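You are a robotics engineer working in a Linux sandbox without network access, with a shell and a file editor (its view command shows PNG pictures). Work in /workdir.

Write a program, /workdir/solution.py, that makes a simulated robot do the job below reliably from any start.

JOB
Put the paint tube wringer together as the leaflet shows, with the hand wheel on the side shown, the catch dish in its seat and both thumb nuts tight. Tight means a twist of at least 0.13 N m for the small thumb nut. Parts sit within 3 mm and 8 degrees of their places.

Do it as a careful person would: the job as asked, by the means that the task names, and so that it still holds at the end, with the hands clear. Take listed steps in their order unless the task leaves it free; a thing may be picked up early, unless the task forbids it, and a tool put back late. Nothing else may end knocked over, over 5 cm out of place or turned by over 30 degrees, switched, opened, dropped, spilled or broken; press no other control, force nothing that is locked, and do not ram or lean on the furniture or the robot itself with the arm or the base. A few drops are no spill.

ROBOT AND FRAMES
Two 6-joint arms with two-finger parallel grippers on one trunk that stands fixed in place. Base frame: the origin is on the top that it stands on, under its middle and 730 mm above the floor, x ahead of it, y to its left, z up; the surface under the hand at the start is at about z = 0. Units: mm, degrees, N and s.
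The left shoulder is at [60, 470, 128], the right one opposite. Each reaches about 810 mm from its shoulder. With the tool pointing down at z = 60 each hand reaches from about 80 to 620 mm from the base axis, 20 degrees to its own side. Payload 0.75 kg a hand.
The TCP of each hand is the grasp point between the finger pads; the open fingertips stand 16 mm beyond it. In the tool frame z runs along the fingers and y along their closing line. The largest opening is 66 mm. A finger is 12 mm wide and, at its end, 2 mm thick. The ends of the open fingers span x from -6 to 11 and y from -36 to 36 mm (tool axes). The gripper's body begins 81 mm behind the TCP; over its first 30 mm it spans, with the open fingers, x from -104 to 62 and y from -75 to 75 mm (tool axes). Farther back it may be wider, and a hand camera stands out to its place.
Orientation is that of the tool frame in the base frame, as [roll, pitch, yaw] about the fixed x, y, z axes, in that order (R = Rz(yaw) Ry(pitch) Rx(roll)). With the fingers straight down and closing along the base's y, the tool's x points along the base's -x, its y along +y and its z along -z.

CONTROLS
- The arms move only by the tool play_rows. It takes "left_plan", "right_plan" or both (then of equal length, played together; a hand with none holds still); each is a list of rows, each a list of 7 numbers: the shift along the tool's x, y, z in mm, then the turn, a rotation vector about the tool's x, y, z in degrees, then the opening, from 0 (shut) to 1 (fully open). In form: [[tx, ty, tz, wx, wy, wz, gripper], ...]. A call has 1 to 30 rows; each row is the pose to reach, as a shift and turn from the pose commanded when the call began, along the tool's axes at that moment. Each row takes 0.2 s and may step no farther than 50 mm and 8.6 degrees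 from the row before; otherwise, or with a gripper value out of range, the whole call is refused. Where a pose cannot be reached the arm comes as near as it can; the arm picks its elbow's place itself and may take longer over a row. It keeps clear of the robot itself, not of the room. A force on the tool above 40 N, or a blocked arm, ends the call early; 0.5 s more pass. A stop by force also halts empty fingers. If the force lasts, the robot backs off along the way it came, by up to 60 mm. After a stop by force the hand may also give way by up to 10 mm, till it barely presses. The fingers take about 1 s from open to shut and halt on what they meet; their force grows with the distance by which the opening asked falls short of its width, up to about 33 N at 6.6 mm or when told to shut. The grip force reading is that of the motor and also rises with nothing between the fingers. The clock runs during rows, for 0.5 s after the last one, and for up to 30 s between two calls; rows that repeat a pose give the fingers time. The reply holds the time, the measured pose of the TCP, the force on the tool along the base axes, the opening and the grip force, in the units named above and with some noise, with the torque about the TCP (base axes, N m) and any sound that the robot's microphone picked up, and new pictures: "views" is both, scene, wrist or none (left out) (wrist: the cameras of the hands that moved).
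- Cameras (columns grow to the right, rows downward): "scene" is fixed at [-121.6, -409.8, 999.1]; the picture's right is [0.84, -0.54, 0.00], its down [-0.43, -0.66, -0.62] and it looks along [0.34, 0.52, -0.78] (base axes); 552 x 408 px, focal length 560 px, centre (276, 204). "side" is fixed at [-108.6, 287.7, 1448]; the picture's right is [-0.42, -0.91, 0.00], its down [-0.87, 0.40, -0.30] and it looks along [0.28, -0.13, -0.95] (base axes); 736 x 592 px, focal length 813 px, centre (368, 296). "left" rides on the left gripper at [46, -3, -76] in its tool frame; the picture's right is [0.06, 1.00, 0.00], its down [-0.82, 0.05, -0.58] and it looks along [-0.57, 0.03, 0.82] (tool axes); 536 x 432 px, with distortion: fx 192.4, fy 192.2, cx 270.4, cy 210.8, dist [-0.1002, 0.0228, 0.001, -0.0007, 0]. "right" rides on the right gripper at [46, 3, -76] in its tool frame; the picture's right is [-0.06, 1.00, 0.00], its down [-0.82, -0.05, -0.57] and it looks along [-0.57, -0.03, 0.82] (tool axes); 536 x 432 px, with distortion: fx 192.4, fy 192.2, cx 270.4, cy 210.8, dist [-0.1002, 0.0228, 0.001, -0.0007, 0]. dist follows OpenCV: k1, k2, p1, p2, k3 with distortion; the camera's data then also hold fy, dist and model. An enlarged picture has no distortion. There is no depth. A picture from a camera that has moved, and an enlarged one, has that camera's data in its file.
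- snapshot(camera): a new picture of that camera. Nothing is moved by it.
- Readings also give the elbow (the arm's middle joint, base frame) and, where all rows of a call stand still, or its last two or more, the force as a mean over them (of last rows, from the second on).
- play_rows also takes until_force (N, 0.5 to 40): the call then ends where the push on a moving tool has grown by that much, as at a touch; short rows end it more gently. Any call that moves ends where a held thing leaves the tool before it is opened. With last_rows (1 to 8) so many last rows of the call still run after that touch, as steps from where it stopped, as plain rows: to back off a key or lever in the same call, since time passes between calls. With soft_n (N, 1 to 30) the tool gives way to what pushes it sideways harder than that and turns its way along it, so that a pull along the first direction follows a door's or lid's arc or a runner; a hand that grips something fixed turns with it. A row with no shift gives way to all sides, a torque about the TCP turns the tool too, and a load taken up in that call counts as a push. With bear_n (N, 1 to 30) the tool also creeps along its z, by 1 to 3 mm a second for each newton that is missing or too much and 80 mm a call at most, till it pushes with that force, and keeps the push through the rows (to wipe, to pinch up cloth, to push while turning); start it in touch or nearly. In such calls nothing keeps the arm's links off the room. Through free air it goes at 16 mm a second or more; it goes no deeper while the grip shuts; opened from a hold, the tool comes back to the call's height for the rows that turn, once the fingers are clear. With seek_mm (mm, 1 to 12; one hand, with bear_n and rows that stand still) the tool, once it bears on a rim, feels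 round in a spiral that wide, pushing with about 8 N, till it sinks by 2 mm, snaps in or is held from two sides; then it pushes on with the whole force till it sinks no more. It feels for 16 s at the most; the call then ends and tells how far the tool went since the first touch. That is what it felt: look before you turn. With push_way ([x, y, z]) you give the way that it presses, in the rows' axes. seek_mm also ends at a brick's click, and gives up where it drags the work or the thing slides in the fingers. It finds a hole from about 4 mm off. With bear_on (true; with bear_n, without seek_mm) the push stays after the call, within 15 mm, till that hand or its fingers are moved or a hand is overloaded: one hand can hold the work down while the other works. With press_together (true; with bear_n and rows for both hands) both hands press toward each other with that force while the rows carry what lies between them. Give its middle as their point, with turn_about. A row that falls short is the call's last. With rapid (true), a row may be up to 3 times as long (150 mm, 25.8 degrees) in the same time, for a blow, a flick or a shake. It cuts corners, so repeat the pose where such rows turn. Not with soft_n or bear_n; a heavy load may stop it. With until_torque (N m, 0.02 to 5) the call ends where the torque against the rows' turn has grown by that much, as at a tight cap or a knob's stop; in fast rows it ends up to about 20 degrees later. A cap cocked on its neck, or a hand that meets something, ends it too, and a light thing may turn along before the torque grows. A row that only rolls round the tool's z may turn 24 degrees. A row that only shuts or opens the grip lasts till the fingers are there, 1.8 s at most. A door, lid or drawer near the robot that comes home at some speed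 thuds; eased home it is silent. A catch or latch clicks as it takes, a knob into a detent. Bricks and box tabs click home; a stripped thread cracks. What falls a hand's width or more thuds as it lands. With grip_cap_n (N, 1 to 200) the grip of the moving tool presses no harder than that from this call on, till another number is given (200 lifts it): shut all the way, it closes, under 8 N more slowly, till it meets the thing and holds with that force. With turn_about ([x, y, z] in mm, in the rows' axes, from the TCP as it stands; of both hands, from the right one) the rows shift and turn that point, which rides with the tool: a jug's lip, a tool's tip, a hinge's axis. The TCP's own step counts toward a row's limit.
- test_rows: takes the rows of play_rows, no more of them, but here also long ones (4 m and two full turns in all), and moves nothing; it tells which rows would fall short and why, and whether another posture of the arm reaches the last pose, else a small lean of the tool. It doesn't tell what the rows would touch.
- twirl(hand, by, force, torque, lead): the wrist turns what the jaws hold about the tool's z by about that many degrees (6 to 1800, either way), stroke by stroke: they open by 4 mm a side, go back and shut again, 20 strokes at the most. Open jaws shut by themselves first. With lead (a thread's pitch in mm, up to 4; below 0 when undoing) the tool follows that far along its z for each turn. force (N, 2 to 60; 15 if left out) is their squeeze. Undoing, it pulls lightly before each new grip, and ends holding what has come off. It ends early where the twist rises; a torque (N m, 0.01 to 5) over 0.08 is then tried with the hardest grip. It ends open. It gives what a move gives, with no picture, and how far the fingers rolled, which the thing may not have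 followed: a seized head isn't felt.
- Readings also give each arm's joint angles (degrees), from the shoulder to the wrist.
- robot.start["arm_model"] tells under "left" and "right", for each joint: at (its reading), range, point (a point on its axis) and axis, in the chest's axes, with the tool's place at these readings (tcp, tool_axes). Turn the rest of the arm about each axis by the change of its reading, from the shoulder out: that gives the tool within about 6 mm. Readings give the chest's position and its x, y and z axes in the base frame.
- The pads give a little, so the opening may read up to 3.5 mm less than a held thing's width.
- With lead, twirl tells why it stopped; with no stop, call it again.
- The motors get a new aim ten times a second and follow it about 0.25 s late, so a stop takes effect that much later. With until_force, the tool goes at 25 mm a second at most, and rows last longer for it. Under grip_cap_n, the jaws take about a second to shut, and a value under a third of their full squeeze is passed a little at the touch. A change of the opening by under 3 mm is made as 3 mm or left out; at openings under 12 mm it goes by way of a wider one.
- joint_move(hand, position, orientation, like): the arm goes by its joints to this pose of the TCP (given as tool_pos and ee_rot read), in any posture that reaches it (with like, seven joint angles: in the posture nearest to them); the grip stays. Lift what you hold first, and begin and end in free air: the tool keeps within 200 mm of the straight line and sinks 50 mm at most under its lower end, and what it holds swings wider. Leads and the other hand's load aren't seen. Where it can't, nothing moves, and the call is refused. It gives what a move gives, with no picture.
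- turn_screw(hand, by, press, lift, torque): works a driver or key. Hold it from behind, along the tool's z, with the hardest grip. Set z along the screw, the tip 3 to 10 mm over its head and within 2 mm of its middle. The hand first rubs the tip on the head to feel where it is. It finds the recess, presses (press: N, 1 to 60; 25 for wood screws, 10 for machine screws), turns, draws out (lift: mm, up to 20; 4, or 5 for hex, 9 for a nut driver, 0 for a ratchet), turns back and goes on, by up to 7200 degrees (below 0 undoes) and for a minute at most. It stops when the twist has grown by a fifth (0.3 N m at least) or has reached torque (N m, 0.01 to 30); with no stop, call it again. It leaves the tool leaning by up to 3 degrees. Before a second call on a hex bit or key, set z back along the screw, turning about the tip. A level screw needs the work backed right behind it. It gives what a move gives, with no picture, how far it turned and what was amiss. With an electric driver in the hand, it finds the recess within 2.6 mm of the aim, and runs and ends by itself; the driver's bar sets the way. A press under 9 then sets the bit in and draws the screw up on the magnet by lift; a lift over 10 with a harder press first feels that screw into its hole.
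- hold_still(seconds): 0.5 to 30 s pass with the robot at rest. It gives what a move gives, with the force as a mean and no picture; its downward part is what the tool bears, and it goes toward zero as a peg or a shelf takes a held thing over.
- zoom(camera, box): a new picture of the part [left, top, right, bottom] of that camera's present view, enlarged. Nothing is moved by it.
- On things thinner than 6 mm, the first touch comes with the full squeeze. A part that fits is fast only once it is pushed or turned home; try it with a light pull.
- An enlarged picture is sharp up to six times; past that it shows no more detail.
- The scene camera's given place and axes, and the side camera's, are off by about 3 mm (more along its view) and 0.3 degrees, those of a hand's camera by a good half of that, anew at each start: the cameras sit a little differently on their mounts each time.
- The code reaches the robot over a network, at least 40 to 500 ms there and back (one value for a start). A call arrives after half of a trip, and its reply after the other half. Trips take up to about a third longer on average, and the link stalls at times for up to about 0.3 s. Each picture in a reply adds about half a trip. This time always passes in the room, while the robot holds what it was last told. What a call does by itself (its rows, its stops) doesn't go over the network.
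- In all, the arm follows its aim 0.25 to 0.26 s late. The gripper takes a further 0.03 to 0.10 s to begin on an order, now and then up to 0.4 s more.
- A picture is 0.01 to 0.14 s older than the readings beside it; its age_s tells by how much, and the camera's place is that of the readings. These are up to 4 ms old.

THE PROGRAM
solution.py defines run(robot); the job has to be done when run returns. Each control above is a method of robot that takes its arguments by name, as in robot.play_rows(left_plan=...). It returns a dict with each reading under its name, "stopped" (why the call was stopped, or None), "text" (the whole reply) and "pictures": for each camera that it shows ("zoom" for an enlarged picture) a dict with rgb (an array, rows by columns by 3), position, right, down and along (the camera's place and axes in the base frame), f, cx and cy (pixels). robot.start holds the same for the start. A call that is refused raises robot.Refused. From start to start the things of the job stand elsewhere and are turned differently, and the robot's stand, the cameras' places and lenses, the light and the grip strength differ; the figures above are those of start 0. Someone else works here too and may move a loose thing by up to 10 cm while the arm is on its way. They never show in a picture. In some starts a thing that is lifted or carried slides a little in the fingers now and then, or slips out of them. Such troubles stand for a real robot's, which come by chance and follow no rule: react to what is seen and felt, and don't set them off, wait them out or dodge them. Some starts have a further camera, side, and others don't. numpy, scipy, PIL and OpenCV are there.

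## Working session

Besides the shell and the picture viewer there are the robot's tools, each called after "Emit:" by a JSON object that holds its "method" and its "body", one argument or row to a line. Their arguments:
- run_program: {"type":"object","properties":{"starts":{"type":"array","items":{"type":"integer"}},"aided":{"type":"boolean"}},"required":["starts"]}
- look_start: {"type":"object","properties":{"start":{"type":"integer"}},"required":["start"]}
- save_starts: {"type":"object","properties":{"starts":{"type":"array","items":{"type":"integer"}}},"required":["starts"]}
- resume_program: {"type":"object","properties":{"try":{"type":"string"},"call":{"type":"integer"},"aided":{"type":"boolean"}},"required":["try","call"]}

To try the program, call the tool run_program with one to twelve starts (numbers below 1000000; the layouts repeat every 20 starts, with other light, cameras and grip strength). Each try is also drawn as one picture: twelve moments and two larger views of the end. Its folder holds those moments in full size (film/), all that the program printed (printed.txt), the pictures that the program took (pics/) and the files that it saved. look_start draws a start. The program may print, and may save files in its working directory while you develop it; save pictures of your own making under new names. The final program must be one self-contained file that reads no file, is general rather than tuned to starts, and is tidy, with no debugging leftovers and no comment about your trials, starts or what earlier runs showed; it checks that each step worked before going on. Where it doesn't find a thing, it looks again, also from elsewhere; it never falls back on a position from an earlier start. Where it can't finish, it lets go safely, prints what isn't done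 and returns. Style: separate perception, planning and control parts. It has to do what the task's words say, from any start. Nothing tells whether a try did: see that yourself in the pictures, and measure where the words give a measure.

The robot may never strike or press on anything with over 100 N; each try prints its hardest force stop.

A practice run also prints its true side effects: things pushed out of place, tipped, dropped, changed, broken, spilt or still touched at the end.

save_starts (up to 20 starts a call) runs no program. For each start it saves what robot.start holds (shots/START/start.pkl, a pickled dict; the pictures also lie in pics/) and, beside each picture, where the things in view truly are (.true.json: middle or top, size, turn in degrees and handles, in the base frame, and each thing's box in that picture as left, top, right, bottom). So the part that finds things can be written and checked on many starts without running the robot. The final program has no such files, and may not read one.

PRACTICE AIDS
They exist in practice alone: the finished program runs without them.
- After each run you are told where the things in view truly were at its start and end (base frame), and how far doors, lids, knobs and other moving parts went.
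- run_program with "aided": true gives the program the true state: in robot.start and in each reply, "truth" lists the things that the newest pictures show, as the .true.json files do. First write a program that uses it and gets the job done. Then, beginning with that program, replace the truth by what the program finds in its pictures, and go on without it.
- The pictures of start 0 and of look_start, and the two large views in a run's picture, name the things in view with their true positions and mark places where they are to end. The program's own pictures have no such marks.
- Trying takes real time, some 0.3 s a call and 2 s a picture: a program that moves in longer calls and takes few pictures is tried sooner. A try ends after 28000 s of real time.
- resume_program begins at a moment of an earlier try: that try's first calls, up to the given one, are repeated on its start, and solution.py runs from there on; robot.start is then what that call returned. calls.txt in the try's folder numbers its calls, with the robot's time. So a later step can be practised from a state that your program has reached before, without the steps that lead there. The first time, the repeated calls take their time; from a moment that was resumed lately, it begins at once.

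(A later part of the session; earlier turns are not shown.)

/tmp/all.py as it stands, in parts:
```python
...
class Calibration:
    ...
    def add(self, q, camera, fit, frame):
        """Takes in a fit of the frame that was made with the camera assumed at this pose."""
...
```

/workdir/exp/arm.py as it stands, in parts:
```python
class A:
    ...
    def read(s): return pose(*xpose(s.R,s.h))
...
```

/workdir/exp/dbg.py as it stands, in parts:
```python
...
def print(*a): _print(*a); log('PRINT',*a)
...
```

```bash
cd /workdir && cat src/70_scout.py
```

```text
# ======================================================================================
# The job: looking round
# ======================================================================================

class Scout:
    """Moves the hands through free air and keeps the picture of the world up to date."""

    AREA = np.array([180, 260])          # half the size of what one look from above covers
    LOOK_ALIKES = ((WHEEL_ROLLER, PLAIN_ROLLER), (BLOCK, NUT), (BRIDGE,), (DISH,))
    SIGHTINGS = ((94, 0, 300, 0), (158, -45, 280, 70), (133, 10, 265, -20),      # distance, bearing, height, roll
                 (81, 35, 246, -90), (47, -30, 230, -150), (41, 0, 224, 120))

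    def __init__(self, robot):
        self.arms = [Arm(robot, side) for side in ("left", "right")]
        self.cameras = {arm: Camera(robot, arm.side, arm) for arm in self.arms}
        self.fixed_cameras = [Camera(robot, name) for name in ("side", "scene") if name in robot.start["pictures"]]
        self.active = None               # the arm that is out of its parking place
        self.world = None
        self.bearing = 0.0               # each search looks at the parts from another side

    @staticmethod
    def parking(arm, ahead=300, aside=450):
        return pose(turn(Y, 180), (ahead, np.sign(arm.kinematics.shoulder[1]) * aside, 220))

    def park(self):
        if self.active is not None:
            self.travel(self.active, self.parking(self.active))
            self.active = None

    def travel(self, arm, tool, load=None, headroom=30.0):
        if self.active is not arm:
            self.park()
        self.active = arm
        arm.follow(route(arm, tool, self.world.terrain(), load, headroom), 35 if load is None else 22)

    def aim(self, target, eye, roll=None, arms=None):
        """Points a hand's camera at a target; returns that camera."""
        terrain, choices = self.world.terrain(), []
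        for arm in arms or self.arms:
            cost, tool = lookout(arm, target, eye, heading(target - arm.kinematics.shoulder) if roll is None else roll, terrain)
            choices.append((cost - 50 * (arm is self.active), arm, tool))
        _, arm, tool = min(choices, key=lambda choice: choice[0])
        if tool is None:
            raise Setback("no hand can look there")
        self.travel(arm, tool, headroom=40)
        return self.cameras[arm]

    def prepare(self):
        """Finds the frame and measures both arms against it."""
        frame = self._seek_frame(self.fixed_cameras)
        for ahead, aside in ((300, 450), (400, 520), (230, 250), (300, 450)):
            for arm in self.arms:
                arm.swing_to(self.parking(arm, ahead, aside))
            if frame is None:
                frame = self._seek_frame(self.fixed_cameras + (list(self.cameras.values()) if aside < 300 else []))
            if frame is not None and ahead == 300:
                break
        if frame is None:
            raise Setback("the frame is nowhere to be seen")
        self.world = World(frame)
        for arm in self.arms:
            self._measure_fingers(arm)
            self._measure_arm(arm)
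        self.world.stand = pose(None, flat(np.mean([arm.calibration.offset for arm in self.arms], axis=0)))

    def _seek_frame(self, cameras):
        shape = FRAME if self.world is None else self.world.assembly()
        for camera in cameras:
            for point in green_places(camera.look(grid([150, 500], [-350, 400], [35]), 0)):
                fit = find_frame(shape, camera.look([point], 110), point)
                if fit.support > 0.6:
                    return standing(fit.pose, BOARD_TOP)
        return None

    def _measure_fingers(self, arm):
        """Corrects the camera's place on the hand by where it sees the fingertips."""
        outlines = finger_outlines(arm.opening)
        view = self.cameras[arm].look(carry(arm.tool, outlines.samples[:, :3]), 4)
        view.pose, view.screens = arm.calibration.first_mount, []
        fit = locate(outlines, pose(), view, spread(4, 0.001), 6)
        if fit.support > 0.7:
            arm.calibration.first_mount = inverse(fit.pose) @ arm.calibration.first_mount

    def _measure_arm(self, arm):
        frame, calibration = self.world.frame, arm.calibration
        middle = carry(frame, FRAME.middle)
        homeward = unit(flat(arm.kinematics.shoulder - middle))
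        for count, (distance, bearing, height, roll) in enumerate(self.SIGHTINGS * 2):
            if count >= len(self.SIGHTINGS) and len(calibration.sightings) >= 5:
                return
            eye = flat(middle) + distance * turn(Z, np.sign(homeward[1]) * bearing) @ homeward + height * Z
            rough = len(calibration.sightings) < 2
            view = self.aim(middle, eye, roll, [arm]).look(carry(frame, FRAME.hull), 40 if rough else 12)
            fit = locate(FRAME, frame, view, spread(15, 4), 60 if rough else 15, range(-8, 9, 2), grain_mm=1.5)
            if fit.support > 0.62:
                calibration.add(arm.q, view.pose, fit, frame)
        if len(calibration.sightings) < 3:
            raise Setback(f"the {arm.side} hand does not make out the frame")

    def read_leaflet(self):
        """Finds the leaflet; returns whether it shows the hand wheel on the right."""
        guess, votes = self.world.leaflets[0], 0
        side = 1 if guess[1, 3] > 0 else -1
        sheet = carry(guess, [up * SHEET_UP + y * Y for up in (0, 305) for y in (-270, 270)])
        middle = carry(guess, 110 * SHEET_UP)
        hands = (self.aim(middle, middle + (-250, y, 370), 0) for y in (100 * side, -100 * side))
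        for camera in itertools.chain(hands, self.fixed_cameras):
            view = camera.look(sheet, 0)
            fit = find_leaflet(view, guess)
            if fit.support > 0.7 and len(self.world.leaflets) > 1:
                self.world.leaflets = [standing(fit.pose, 0)]
            votes += wheel_side(view, fit.pose)
            if abs(votes) >= 2 and len(self.world.leaflets) == 1:
                break
        if not votes:
            raise Setback("the leaflet cannot be read")
        return votes > 0

    def search(self, wanted=KINDS, near=None, attempt=0):
        """Looks from above, area after area, till no part of the wanted kinds is missing.

        Later attempts look from other sides and follow fainter leads.
        """
        areas = [carry(self.world.board, (-20, y, 0)) for y in (220, -220)]
        areas += [np.array([x, y, BOARD_TOP]) for x, y in ((150, 220), (150, -220), (480, 400), (480, -400))]
        if near is not None:
            areas = sorted(areas + [flat(near) + BOARD_TOP * Z], key=lambda middle: length(middle - near))
        aside = 90 * turn(Z, 130 * attempt) @ X * (attempt > 1)
        for rank, middle in enumerate(areas):
            if any(part.kind in wanted for part in self.world.missing()):
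                self._sweep(middle, middle + 400 * Z + aside, thorough=rank + 1 < attempt)
        self.bearing += 130

    def _sweep(self, middle, eye, thorough):
        world, camera = self.world, self.aim(middle, eye)
        corners = grid([0, self.AREA[0]], [0, self.AREA[1]], [0])
        screens = world.fixtures() + world.built(world.frame) + world.loose()
        views = [camera.look(middle + corners - corner, 5, screens) for corner in corners]
        kinds = [kind for kind in KINDS if any(part.kind is kind for part in world.missing())]
        outlined, tried = [(BOARD, world.board), (FRAME, world.frame)], []
        found = leads(kinds, views, middle, self.AREA + 20, Terrain(outlined[:1]).under, outlined, thorough)
        found += [(15, BLOCK, point) for point in brass_spots(from_above(views, middle, self.AREA + 20), world.terrain())]
        least = -30 if thorough else 14
        for evidence, kind, point in sorted(found, key=lambda lead: -lead[0]):
            rivals = next(group for group in self.LOOK_ALIKES if kind in group)
            explained = any(shape.clearance(carry(inverse(where), [point]))[0] < 5 for shape, where in world.loose())
            if evidence < least or explained or any(group is rivals and length(point - other) < 15 for group, other in tried):
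                continue
            if len(tried) < 4 and any(part.kind in rivals for part in world.missing()) and not self.inspect(rivals, point):
                tried.append((rivals, point))

    def inspect(self, kinds, point):
        """Looks closely at a point and books the missing part that lies there, if any."""
        radius = max(kind.shape.radius for kind in kinds)
        levels = self.world.terrain().levels(point, radius)
        for aside in ((-50, 0, 0), (30, 100, 0), (0, -100, 0)):
            eye = point + (170 + 2 * radius) * Z + turn(Z, self.bearing) @ aside
            view = self.aim(point, eye).look([point], 1.2 * radius + 13, self.world.bodies())
            kind, fit = recognise(kinds, view, point, levels, 15)
            if not convincing(kind, fit, view) or (len(levels) > 1 and fit.support < 0.8):
                leaning = recognise(kinds, view, point, levels, 15, leaning=True)
                if merit(*leaning, view) > merit(kind, fit, view) + 6:
                    kind, fit = leaning
            if convincing(kind, fit, view):
                for part in [part for part in self.world.missing() if part.kind is kind][:1]:
                    part.pose = self.world.grounded(kind, fit.pose)
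                    return True
                return False
            if merit(kind, fit, view) < 0:
                break
        return False

    def sight_loose(self, arm, part):
        """The pose of a loose part as the hand above it sees it."""
        kind, middle = part.kind, part.kind.middle(part.pose)
        view = self.cameras[arm].look(carry(part.pose, kind.shape.hull), 10, self.world.bodies(part))
        fits = [locate(kind.shape, part.pose, view, spread((6, 6, 3), (2, 2, 8)), 10, (-4, -2, 0, 2, 4))]
        if fits[0].support < 0.72:
            fits.append(recognise([kind], view, middle, [middle[2] - kind.height(part.pose[:3, :3])], 25)[1])
        fit = max(fits, key=lambda fit: merit(kind, fit, view))
        if fit.support < 0.6 or fit.weakest < 0.48:
            part.lose()
            raise Setback(f"the {kind.name} is not where it was")
        return fit.pose

    def sight_held(self, arm, kind, hold):
        """The pose of a held part in the tool's frame."""
        view = self.cameras[arm].look(carry(arm.tool @ hold, kind.shape.hull), 6)
        view.pose, view.screens = arm.calibration.mount(), [(finger_screens(arm.opening), pose())]
        near = locate(kind.shape, hold, view, spread((3, 1, 3), (2, 6, 2)), 3, (-5, 0, 5), Y)
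        slid = locate(kind.shape, hold, view, spread((8, 1, 8), (4, 25, 4)), 10, range(-28, 29, 4), Y)
        fit = slid if slid.support > near.support + 0.04 else near
        if fit.support < 0.55:
            raise Setback(f"the {kind.name} has shifted in the fingers")
        return fit.pose

    def sight_frame(self, arm, screens=()):
        """The pose of the frame as the hand above it sees it. The world follows if it has moved."""
        world, shape = self.world, self.world.assembly()
        view = self.cameras[arm].look(carry(world.frame, FRAME.hull), 4, screens)
        rough = locate(shape, world.frame, view, spread((30, 30, 1.5), (0.3, 0.3, 20)), 25, range(-15, 16, 3), grain_mm=1.2)
        near, moved = (locate(shape, guess, view, spread(1.5, (0.3, 0.3, 1)), 3) for guess in (world.frame, rough.pose))
        fit = moved if moved.support > near.support + 0.02 else near
        if fit.support < 0.6 or fit.weakest < 0.4 or fit.count < 40 or abs(fit.pose[2, 3] - BOARD_TOP) > 6:
            raise Setback("the frame is not where it was")
        if np.any(np.array(gap(standing(fit.pose, BOARD_TOP), world.frame)) > (2, 1)):
            world.frame = standing(fit.pose, BOARD_TOP)
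        return fit.pose

    def sight_seat(self, arm, kind, place, screens):
        """The pose of the frame, refined on its edges round a place."""
        frame = self.sight_frame(arm, screens)
        view = self.cameras[arm].look(carry(frame @ place, kind.shape.hull), 10, screens + self.world.built(frame))
        fit = locate(FRAME, frame, view, spread(0.6, 0.2), 1.5)
        return fit.pose if fit.support > 0.6 and fit.count >= 12 and gap(fit.pose, frame)[0] < 2.5 else frame

    def sight_built(self, arm, part, place, sigma):
        """The poses of the frame and of a part in it, the latter in the frame's axes."""
        shape = part.kind.shape
        frame = self.sight_frame(arm, [(shape, self.world.frame @ place)])
        view = self.cameras[arm].look(carry(frame @ place, shape.hull), 8, [(FRAME, frame)] + self.world.built(frame, part))
        fit = locate(shape, frame @ place, view, sigma, 5)
        if fit.support < 0.48 or fit.weakest < 0.4 or merit(part.kind, fit, view) < 5:
            raise Setback(f"the {part.kind.name} is not in its place")
        return frame, inverse(frame) @ fit.pose

    def check_frame(self):
        """Makes sure where the frame stands."""
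        middle = carry(self.world.frame, FRAME.middle)
        camera = self.aim(middle, middle + (-100, 0, 300))
        try:
            self.sight_frame(camera.arm)
        except Setback:
            frame = self._seek_frame([camera] + self.fixed_cameras)
            if frame is None:
                raise
            self.world.frame = frame
```

```bash
cd /workdir && cat src/80_job.py; cat exp/dbg.py
```

```text
# ======================================================================================
# The job: putting the wringer together
# ======================================================================================

class Job:
    ATTEMPTS = 9
    HOVER = 22.0                 # height over a part's way in from which the hand takes aim
    DITHER = ((0, 0), (0, 0), (0.7, 0.5), (-0.7, -0.5), (0.7, -0.7), (-0.7, 0.7))
    ROLL_END = 166.0             # the strokes on a nut run between minus and plus this roll
    SEATED, TIGHT = 0.11, 0.2    # twists in N m at which a nut bears, and is tight with a margin

    def __init__(self, robot):
        self.scout = Scout(robot)
        self.steps = leaflet_steps(True)
        self.load = None         # the part in the hand, with its move
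        self.hold = None         # that part's pose in the tool's frame

    @property
    def world(self):
        return self.scout.world

    def work(self):
        self.scout.prepare()
        self.steps = leaflet_steps(self.scout.read_leaflet())
        self.scout.search()
        for step in self.steps:
            self.carry_out(step)

    def carry_out(self, step):
        for attempt in range(self.ATTEMPTS):
            try:
                if attempt:
                    self.free_hand()
                    self.look_again(step, attempt)
                if step.part is None:
                    self.fetch(step, attempt)
                if step.kind is NUT:
                    self.tighten(step)
                step.done = True
                return
            except Setback as setback:
                print(f"{step.kind.name}: {setback}")
        raise Setback(f"the {step.kind.name} could not be fitted")

    def look_again(self, step, attempt):
        """After a setback, checks the frame, the step's place and, if setbacks go on, all loose parts."""
        self.scout.check_frame()
        lost = [part for part in self.world.missing() if part.kind is step.kind]
        if lost and step.part is None:
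            middle = step.kind.middle(self.world.frame @ step.place)
            with contextlib.suppress(Setback):
                self.confirm(self.scout.aim(middle, middle + (-70, 0, 170)).arm, lost[0], step)
        if attempt % 3 == 0:
            for part in self.world.parts:
                part.lose()
            self.scout.search()

    def choose(self, step, attempt):
        """The loose part for a step. Parts that have gone missing are looked for first."""
        for part in self.world.missing():
            if part.kind is step.kind or part.last_seen is not None:
                self.scout.search([part.kind], part.last_seen, attempt)
        parts = [part for part in self.world.parts if part.kind is step.kind and part.pose is not None]
        if not parts:
            raise Setback("it is nowhere to be seen")
        goal = self.world.frame @ step.place
        return min(parts, key=lambda part: part.pose[1, 3] - 2000 * (gap(part.pose, goal)[0] < 40))

    def fetch(self, step, attempt):
        """Brings a part to its place, by way of stops on the table if need be."""
        part = self.choose(step, attempt)
        for _ in range(5):
            move = self.take(part, step)
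            if move.final:
                self.insert(move, step)
                self.confirm(move.arm, part, step)
                return
            self.set_down(move.end)
        raise Setback("it cannot be turned the right way up")

    def confirm(self, arm, part, step):
        """Books a part as built in, once the hand sees it in its place."""
        sigma = spread((1.5, 1.5, 1.5 + step.proud / 2), 2)
        _, seen = self.scout.sight_built(arm, part, shifted(step.place, 0.8 * step.proud * Z), sigma)
        place = shifted(step.place, np.clip(seen[2, 3] - step.place[2, 3], 0, step.proud) * Z)
        mm, degrees = part.kind.miss(seen, place)
        if mm > 3 + step.proud / 4 or degrees > 7 + step.proud:
            raise Setback("it has not stayed in its place")
        part.pose, part.place, step.part = None, place, part

    def take(self, part, step):
        kind, world = part.kind, self.world
        for _ in range(3):
            planner = Planner(self.scout.arms, world.terrain(part), kind)
            goal = world.frame @ shifted(step.place, step.proud * Z)
            move = planner.next_move(part.pose, goal, step.entry - step.proud + self.HOVER)
            arm, out = move.arm, way_out(move.tool)
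            self.scout.travel(arm, shifted(move.tool, Planner.STANDOFF * out))
            seen, planned = self.scout.sight_loose(arm, part), part.pose
            part.pose = world.grounded(kind, seen)
            if np.all(np.array(kind.miss(part.pose, planned)) < (5, 6)):
                break
        else:
            raise Setback("it does not lie still")
        tool = kind.nearest_twin(seen, move.start) @ move.grasp.tool
        arm.open_to(move.opening)
        arm.glide(shifted(tool, 16 * out))
        arm.settle(shifted(tool, 16 * out), 1.2, 2)
        arm.glide(tool, 5)
        arm.settle(tool, 0.6, 1.5, 6)
        part.lose()
        if gap(arm.tool, tool)[0] > 3.5:
            raise Setback("the fingers do not get round it")
        arm.shut()
        if not -3.5 < arm.opening - move.grasp.width < 1.5:
            raise Setback("the fingers have missed it")
        self.load, self.hold = (part, move), inverse(move.grasp.tool)
        arm.glide(shifted(tool, 22 * Z), 7)
        self.check_hold()
        return move

    def holds(self):
        return self.load is not None and self.load[1].arm.opening > 4

    def check_hold(self):
        part, move = self.load
        if not self.holds():
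            raise Setback("it has slipped out")
        self.hold = self.scout.sight_held(move.arm, part.kind, self.hold)

    def bring_over(self, where, height):
        part, move = self.load
        tool = shifted(where, height * Z) @ inverse(self.hold)
        self.scout.travel(move.arm, tool, carry(self.hold, part.kind.shape.filling), 15)

    def let_go(self, rise):
        part, move = self.load
        arm = move.arm
        arm.glide(arm.tool, free=False)
        part.lose(part.kind.middle(arm.tool @ self.hold))
        self.load = None
        arm.open_to(move.grasp.width + Planner.RELEASE)
        arm.glide(shifted(arm.tool, rise * way_out(arm.tool)), 7)
        arm.open_to(arm.WIDEST)

    def set_down(self, where):
        part, move = self.load
        self.bring_over(where, 20)
        move.arm.settle(shifted(where, 10 * Z) @ inverse(self.hold), 1.2, 2, 4)
        move.arm.glide(shifted(where, -3 * Z) @ inverse(self.hold), 3, free=False)
        self.let_go(Planner.STANDOFF)
        part.pose = where

    def insert(self, move, step):
        """Lowers the held part into its place, feeling that it goes in, and lets go."""
        arm, part = move.arm, self.load[0]
        place = shifted(inverse(self.world.frame) @ move.end, -step.proud * Z)
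        self.bring_over(self.world.frame @ place, step.entry + self.HOVER)
        for dither in self.DITHER:
            self.check_hold()
            frame = self.scout.sight_seat(arm, part.kind, place, [(part.kind.shape, arm.tool @ self.hold)])
            place = part.kind.nearest_twin(place, inverse(frame) @ arm.tool @ self.hold)
            tool = frame @ shifted(place, (*dither, 0)) @ inverse(self.hold)
            hover = shifted(tool, (step.entry + self.HOVER) * Z)
            if not arm.reaches(hover, -3.0) or angle_between(tool[:3, 2], (move.end @ move.grasp.tool)[:3, 2]) > 25:
                raise Setback("it has turned too far in the fingers")
            if gap(arm.tool, hover)[0] < 12 and self.lower(arm, tool, step):
                break
            arm.glide(hover, 5)
        else:
            raise Setback("it does not go in")
        self.let_go(max(Planner.STANDOFF, step.entry + 20))

    @staticmethod
    def lower(arm, tool, step):
        """Goes down to a tool pose in stages; returns False where the part catches on the way."""
        above = shifted(tool, (step.entry + 4) * Z)
        arm.glide(above, 6)
        arm.settle(above, 0.4)
        for height in [*np.arange(step.entry - 7, step.proud + 3, -14), step.proud - 3]:
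            arm.glide(shifted(tool, height * Z), 2 if height > step.entry - 12 else 4, free=False)
            if arm.tool[2, 3] - tool[2, 3] > height + 4.8:
                arm.glide(shifted(tool, (height - 5) * Z), 2, free=False)
                if arm.tool[2, 3] - tool[2, 3] > height + 4.8:
                    return False
        return True

    def tighten(self, step):
        """Runs a nut down its stud stroke by stroke, then twists it tight by the wrist's torque."""
        stud = (self.world.frame @ step.place)[:3, 3]
        arm = min(self.scout.arms, key=lambda arm: length(stud - arm.kinematics.shoulder - arm.calibration.offset))
        self.scout.travel(arm, upright(arm, stud + 50 * Z, -self.ROLL_END + 6), headroom=20)
        arm.open_to(42)
        idle, height = [], np.inf
        seated = gap(step.part.place, step.place)[0] < 1.5
        for _ in range(20):
            arm.roll_to(-self.ROLL_END - 4)
            idle.append(arm.roll(4))
            height = min(self.grip_nut(arm, step, 2.0 if seated else 1.0), height - 0.8)
            if seated:
                twists = self.stroke(arm, 5, 40, np.median(idle), self.TIGHT, 3)
            else:
                span = 2 * self.ROLL_END - 2
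                twists = self.stroke(arm, span if height > 2.8 else 23.5, span, np.median(idle), self.SEATED, 1)
            arm.roll(-1)
            arm.glide(arm.tool, free=False)
            arm.open_to(42)
            if seated and np.mean(sorted(twists)[-2:]) > self.TIGHT:
                break
            seated = max(twists) > self.SEATED
        else:
            raise Setback("it does not come tight")
        arm.glide(upright(arm, arm.tool[:3, 3] + 30 * Z, arm.posture(arm.tool)[5]), 6)
        arm.open_to(arm.WIDEST)
        if gap(step.part.place, step.place)[0] > 2.8:
            raise Setback("it binds above its seat")

    def grip_nut(self, arm, step, pad_x):
        """Shuts the upright hand on the nut on its stud; returns the nut's height over its seat."""
        try:
            frame, nut = self.scout.sight_built(arm, step.part, step.part.place, spread((0.15, 0.15, 4), 0.5))
        except Setback:
            step.part.lose((self.world.frame @ step.place)[:3, 3])
            step.part.place, step.part = None, None
            raise
        height = float(np.clip(nut[2, 3] - step.place[2, 3], 0, step.entry))
        step.part.place = shifted(step.place, height * Z)
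        tip = NUT.middle(frame @ nut) - 2.5 * Z
        tool = upright(arm, tip + FINGERTIP * Z, arm.posture(arm.tool)[5]) @ pose(None, -pad_x * X)
        if arm.tool[2, 3] > tool[2, 3] + 8:
            arm.glide(tool, 5)
        arm.settle(tool, 0.6, 1.5)
        arm.shut()
        if abs(arm.opening - 24.8) > 2:
            raise Setback("the fingers have missed it")
        arm.glide(shifted(arm.tool, -1.5 * Z), free=False)
        return height

    @staticmethod
    def stroke(arm, step, span, idle, enough, times):
        """Rolls on in steps till the twist has been enough so many times; returns the twists felt."""
        width, twists = arm.opening, []
        for _ in range(int(span / step)):
            twists.append(arm.roll(step) - idle)
            if np.sum(np.array(twists) > enough) >= times or arm.opening < width - 1.8:
                break
        return twists

    def free_hand(self):
        """Puts back whatever the working hand still holds, opens it and lifts it clear."""
        arm = self.scout.active
        if arm is None:
            return
        if not self.holds():
            if self.load is not None:
                self.load[0].lose(arm.tool[:3, 3])
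            self.load = None
            arm.glide(arm.tool, free=False)
            arm.open_to(arm.opening + 10)
        arm.glide(raised(arm, 40), 7)
        if arm.adrift:
            arm.swing_to(arm.tool)
        if self.load is not None:
            self.set_down(self.load[1].start)
        arm.open_to(arm.WIDEST)

    def finish(self):
        """Leaves the hands empty and clear, and tells what is not done."""
        for _ in range(3):
            try:
                if not all(step.done for step in self.steps):
                    self.free_hand()
                self.scout.park()
                break
            except Setback as setback:
                print(f"Clearing the hands: {setback}")
        left = [step.kind.name for step in self.steps if not step.done]
        print("Not done: " + ", ".join(left) if left else "The wringer is together and both nuts are tight.")


def run(robot):
    job = Job(robot)
    try:
        job.work()
    except Setback as setback:
        print(f"Giving up: {setback}")
    job.finish()


# ---------------------------------------------------------------- dev only
import pickle, time, sys, traceback, warnings
warnings.filterwarnings('ignore',message='Gimbal')
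np.set_printoptions(precision=2,suppress=True,linewidth=200)
def tw(t): return f"{t[:3].round(1)} {np.degrees(t[3:]).round(1)}"
def show(p): return f"{p[:3,3].round(1)} {Rotation.from_matrix(p[:3,:3]).as_euler('xyz',degrees=True).round(0)}"
class D: rec=[]; log=None; t=0; calls=0; truth=None; n=0; job=None
def log(*a):
    if D.log is None: D.log=open('log.txt','w')
    _print(f"{D.calls:4d} {D.t:5.0f}",*a,file=D.log,flush=True)
_print=print
def print(*a): _print(*a); log('PRINT',*a)
NAMES={id(k.shape):k.name.split()[-2 if 'roller' in k.name or 'bar' in k.name else -1] for k in KINDS}; NAMES[id(FRAME)]='frame'; NAMES[id(LEAFLET)]='leaflet'; NAMES[id(RESTS)]='rests'; NAMES[id(STAND)]='stand'; NAMES[id(CORE)]='core'
class Rec:
    def __init__(s,robot):
        s.r=robot; s.start=dict(robot.start); s.Refused=robot.Refused
        if NOSIDE: s.start['pictures']={k:v for k,v in s.start['pictures'].items() if k!='side'}
    def __getattr__(s,n):
        def f(**k):
            r=getattr(s.r,n)(**k); D.calls+=1; D.t=r.get('time',D.t); D.truth=r.get('truth',D.truth)
            extra=[l for l in r['text'].split('\n') if l and ('out of reach' in l or not l.startswith(('left','right','chest','time')))]
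            if n not in('zoom','snapshot'):
                if extra: log('  !',n,' | '.join(extra)[:300])
                for h in ('left','right'):
                    if length(r[h+'_force'])>28: log('  ! force',h,r[h+'_force'])
            return r
        return f
_look=Camera.look
def look(self,*a,**k):
    v=_look(self,*a,**k); D.n+=1; v.n=D.n; v.tag=sys._getframe(1).f_code.co_name
    v.rec=dict(n=D.n,call=D.calls,tag=v.tag,f=v.f,centre=v.centre,pose=v.pose,tool=self.arm and self.arm.tool,opening=self.arm and self.arm.opening,fits=[],screens=[(NAMES.get(id(s)),w) for s,w in v.screens]); D.rec.append(v.rec)
    return v
Camera.look=look
def note(view,shape,guess,f):
    if hasattr(view,'rec'):
        view.rec['pose']=view.pose; view.rec['screens']=[(NAMES.get(id(s)),w) for s,w in view.screens]
        view.rec['fits'].append((NAMES.get(id(shape)),guess,f.pose,f.support))
_locate=locate
def locate(shape,guess,view,*a,**k):
    f=_locate(shape,guess,view,*a,**k); note(view,shape,guess,f)
    log('     .',getattr(view,'n',''),getattr(view,'tag',''),NAMES.get(id(shape)),tw(twist_between(guess,f.pose)),f"{f.support:.2f} w{f.weakest:.2f} n{f.count}",*[f"m{merit(k,f,view):.0f}" for k in KINDS if k.shape is shape])
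    return f
_recognise=recognise
def recognise(kinds,view,point,levels,*a,**k):
    t=time.time(); kind,f=_recognise(kinds,view,point,levels,*a,**k); note(view,kind.shape,pose(None,point),f)
    log('   rec',view.n,kind.name,'L'*len(k),point.round(),np.round(levels),'->',show(pose(f.pose[:3,:3],kind.middle(f.pose))),f"{f.support:.2f} w{f.weakest:.2f} m{merit(kind,f,view):.0f} {time.time()-t:.1f}s")
    return kind,f
_leads=leads
def leads(kinds,views,middle,*a):
    t=time.time(); r=_leads(kinds,views,middle,*a); log('  leads',views[0].n,middle.round(),len(r),' '.join(f'{NAMES[id(k.shape)]}{m:.0f}@{p[0]:.0f},{p[1]:.0f}' for m,k,p in sorted(r,key=lambda l:-l[0])[:8]),f"{time.time()-t:.1f}s"); return r
def wrap_(cls,name,fmt,static=False):
    old=getattr(cls,name)
    def new(*a,**k):
        t=time.time(); t0=D.t; r=old(*a,**k); log(fmt(r,*a,**k),f"({D.t-t0:.0f}s/{time.time()-t:.1f})"); return r
    setattr(cls,name,staticmethod(new) if static else new)
def tr(word): return [(t['centre'],t['yaw']) for t in D.truth or [] if word in t['name'] and t['centre'][2]>50]
wrap_(Planner,'next_move',lambda m,s,*a:f"== {s.kind.name} {m.arm.side} final={m.final} cost {m.cost:.0f} open {m.opening:.0f} {show(m.tool)} -> {show(m.end@m.grasp.tool)}")
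wrap_(Arm,'settle',lambda r,s,tool,*a:f"    settle {tw(twist_between(tool,s.tool))} elbow {np.degrees(s.q[2]):.0f}")
wrap_(Arm,'shut',lambda r,s:f"    shut {s.opening}{at(s)}")
_glide=Arm.glide
def glide(s,tool,pace=10.0,free=True):
    _glide(s,tool,pace,free)
    if not free and pace<10: log(f"    push {tw(twist_between(tool,s.tool))}")
Arm.glide=glide
_sb=Scout.sight_built
def sb(s,arm,part,place,sigma):
    r=_sb(s,arm,part,place,sigma); log('    built',part.kind.name,tw(twist_between(place,part.kind.nearest_twin(r[1],place)))); return r
Scout.sight_built=sb
wrap_(Job,'lower',lambda r,arm,tool,step:f"   lower {r} {tw(twist_between(tool,arm.tool))}",True)
wrap_(Job,'stroke',lambda r,arm,step,span,idle,*e:f"   stroke {step} idle {idle:.2f} {np.round(np.array(r)*100).astype(int)} open {arm.opening} drift {(arm.tool[:3,3]-D.at).round(1)} {tr('nut')} {tr('frame')}",True)
def at(arm): D.at=arm.tool[:3,3]; return ''
wrap_(Job,'grip_nut',lambda r,s,arm,*a:f"   nut height {r:.1f} {arm.side}")
wrap_(Job,'carry_out',lambda r,s,step:f"DONE {step.kind.name} frame {show(s.world.frame)}")
wrap_(Scout,'_measure_arm',lambda r,s,arm:f"CAL {arm.side} {len(arm.calibration.sightings)} {(arm.calibration.errors/Calibration.DOUBT).round(1)} frame {show(s.world.frame)}")
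wrap_(Scout,'read_leaflet',lambda r,s:f"LEAFLET {r} {[show(l) for l in s.world.leaflets]}")
wrap_(Scout,'search',lambda r,s,*a:f"SEARCH missing {[p.kind.name for p in s.world.missing()]}")
_run=run
def run(robot):
    global NOSIDE
    NOSIDE=int(abs(robot.start['left_force'][0])*10)%2==0; log('noside',NOSIDE); t=time.time()
    try: _run(Rec(robot))
    except Exception as e: log(traceback.format_exc()); _print('CRASH',repr(e)); sys.exit(1)
    finally: log('TRUTH',[(t['name'],t['centre'],t['yaw'],t['tilt']) for t in D.truth or []]); pickle.dump(D.rec,open('rec.pkl','wb')); log('real',round(time.time()-t))
```

```bash
cd /workdir && cat ed.py b.sh && awk 'length>120 {print FILENAME": "FNR": "length}' src/*.py && cat src/*.py > /tmp/all.py && python3 - <<'E'
import ast,re,collections
src=open('/tmp/all.py').read(); t=ast.parse(src)
names=collections.Counter(re.findall(r'[A-Za-z_]\w*',src))
defs=set()
for n in ast.walk(t):
    if isinstance(n,(ast.FunctionDef,ast.ClassDef)): defs.add(n.name)
    if isinstance(n,ast.Name) and isinstance(n.ctx,ast.Store): defs.add(n.id)
    if isinstance(n,ast.Attribute) and isinstance(n.ctx,ast.Store): defs.add(n.attr)
print('once',[d for d in defs if names[d]==1])
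loads={n.id for n in ast.walk(t) if isinstance(n,ast.Name) and isinstance(n.ctx,ast.Load)}|{n.attr for n in ast.walk(t) if isinstance(n,ast.Attribute) and isinstance(n.ctx,ast.Load)}
print('never loaded',sorted(defs-loads))
for f in ast.walk(t):
    if isinstance(f,ast.FunctionDef):
        st={n.id for n in ast.walk(f) if isinstance(n,ast.Name) and isinstance(n.ctx,ast.Store)}|{a.arg for a in f.args.args}
        ld={n.id for n in ast.walk(f) if isinstance(n,ast.Name) and isinstance(n.ctx,ast.Load)}
        if st-ld-{'_'}: print(f.name,st-ld-{'_'})
        top={n.name for n in t.body if isinstance(n,(ast.FunctionDef,ast.ClassDef))}
        if st&top: print('shadow',f.name,st&top)
E
```

```text
def sub(f,a,b,n=1):
    import glob
    f=glob.glob(f'/workdir/src/{f}*.py')[0] if f[0].isdigit() else f
    s=open(f).read(); assert s.count(a)>=1,(f,a); assert n==0 or s.count(a)==n,(f,a,s.count(a)); open(f,'w').write(s.replace(a,b))
def cut(f,a,b,new):
    """replace from a up to (not including) b"""
    import glob
    f=glob.glob(f'/workdir/src/{f}*.py')[0] if f[0].isdigit() else f
    s=open(f).read(); assert s.count(a)==1,(f,a,s.count(a)); i=s.index(a); j=s.index(b,i+1) if b else len(s); open(f,'w').write(s[:i]+new+s[j:])
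cd /workdir; cat src/*.py exp/dbg.py > solution.py; python3 -c "import solution"
src/25_models.py: 124: 123
src/25_models.py: 264: 123
src/25_models.py: 266: 130
src/30_view.py: 182: 121
src/40_eyes.py: 26: 132
src/45_find.py: 86: 121
src/45_find.py: 92: 122
src/45_find.py: 98: 121
src/45_find.py: 156: 123
src/45_find.py: 166: 122
src/45_find.py: 192: 127
src/55_arm.py: 99: 121
src/55_arm.py: 155: 122
src/60_plan.py: 35: 121
src/60_plan.py: 104: 122
src/60_plan.py: 135: 121
src/60_plan.py: 185: 122
src/70_scout.py: 42: 128
src/70_scout.py: 144: 122
src/70_scout.py: 149: 126
src/70_scout.py: 151: 123
src/70_scout.py: 203: 124
src/70_scout.py: 223: 124
once ['wrap']
never loaded ['_', '__init__', 'wrap']
shadow grasps_round {'spot'}
shadow normals {'run'}
shadow edges_across {'grid'}
shadow _stops {'spot'}
```

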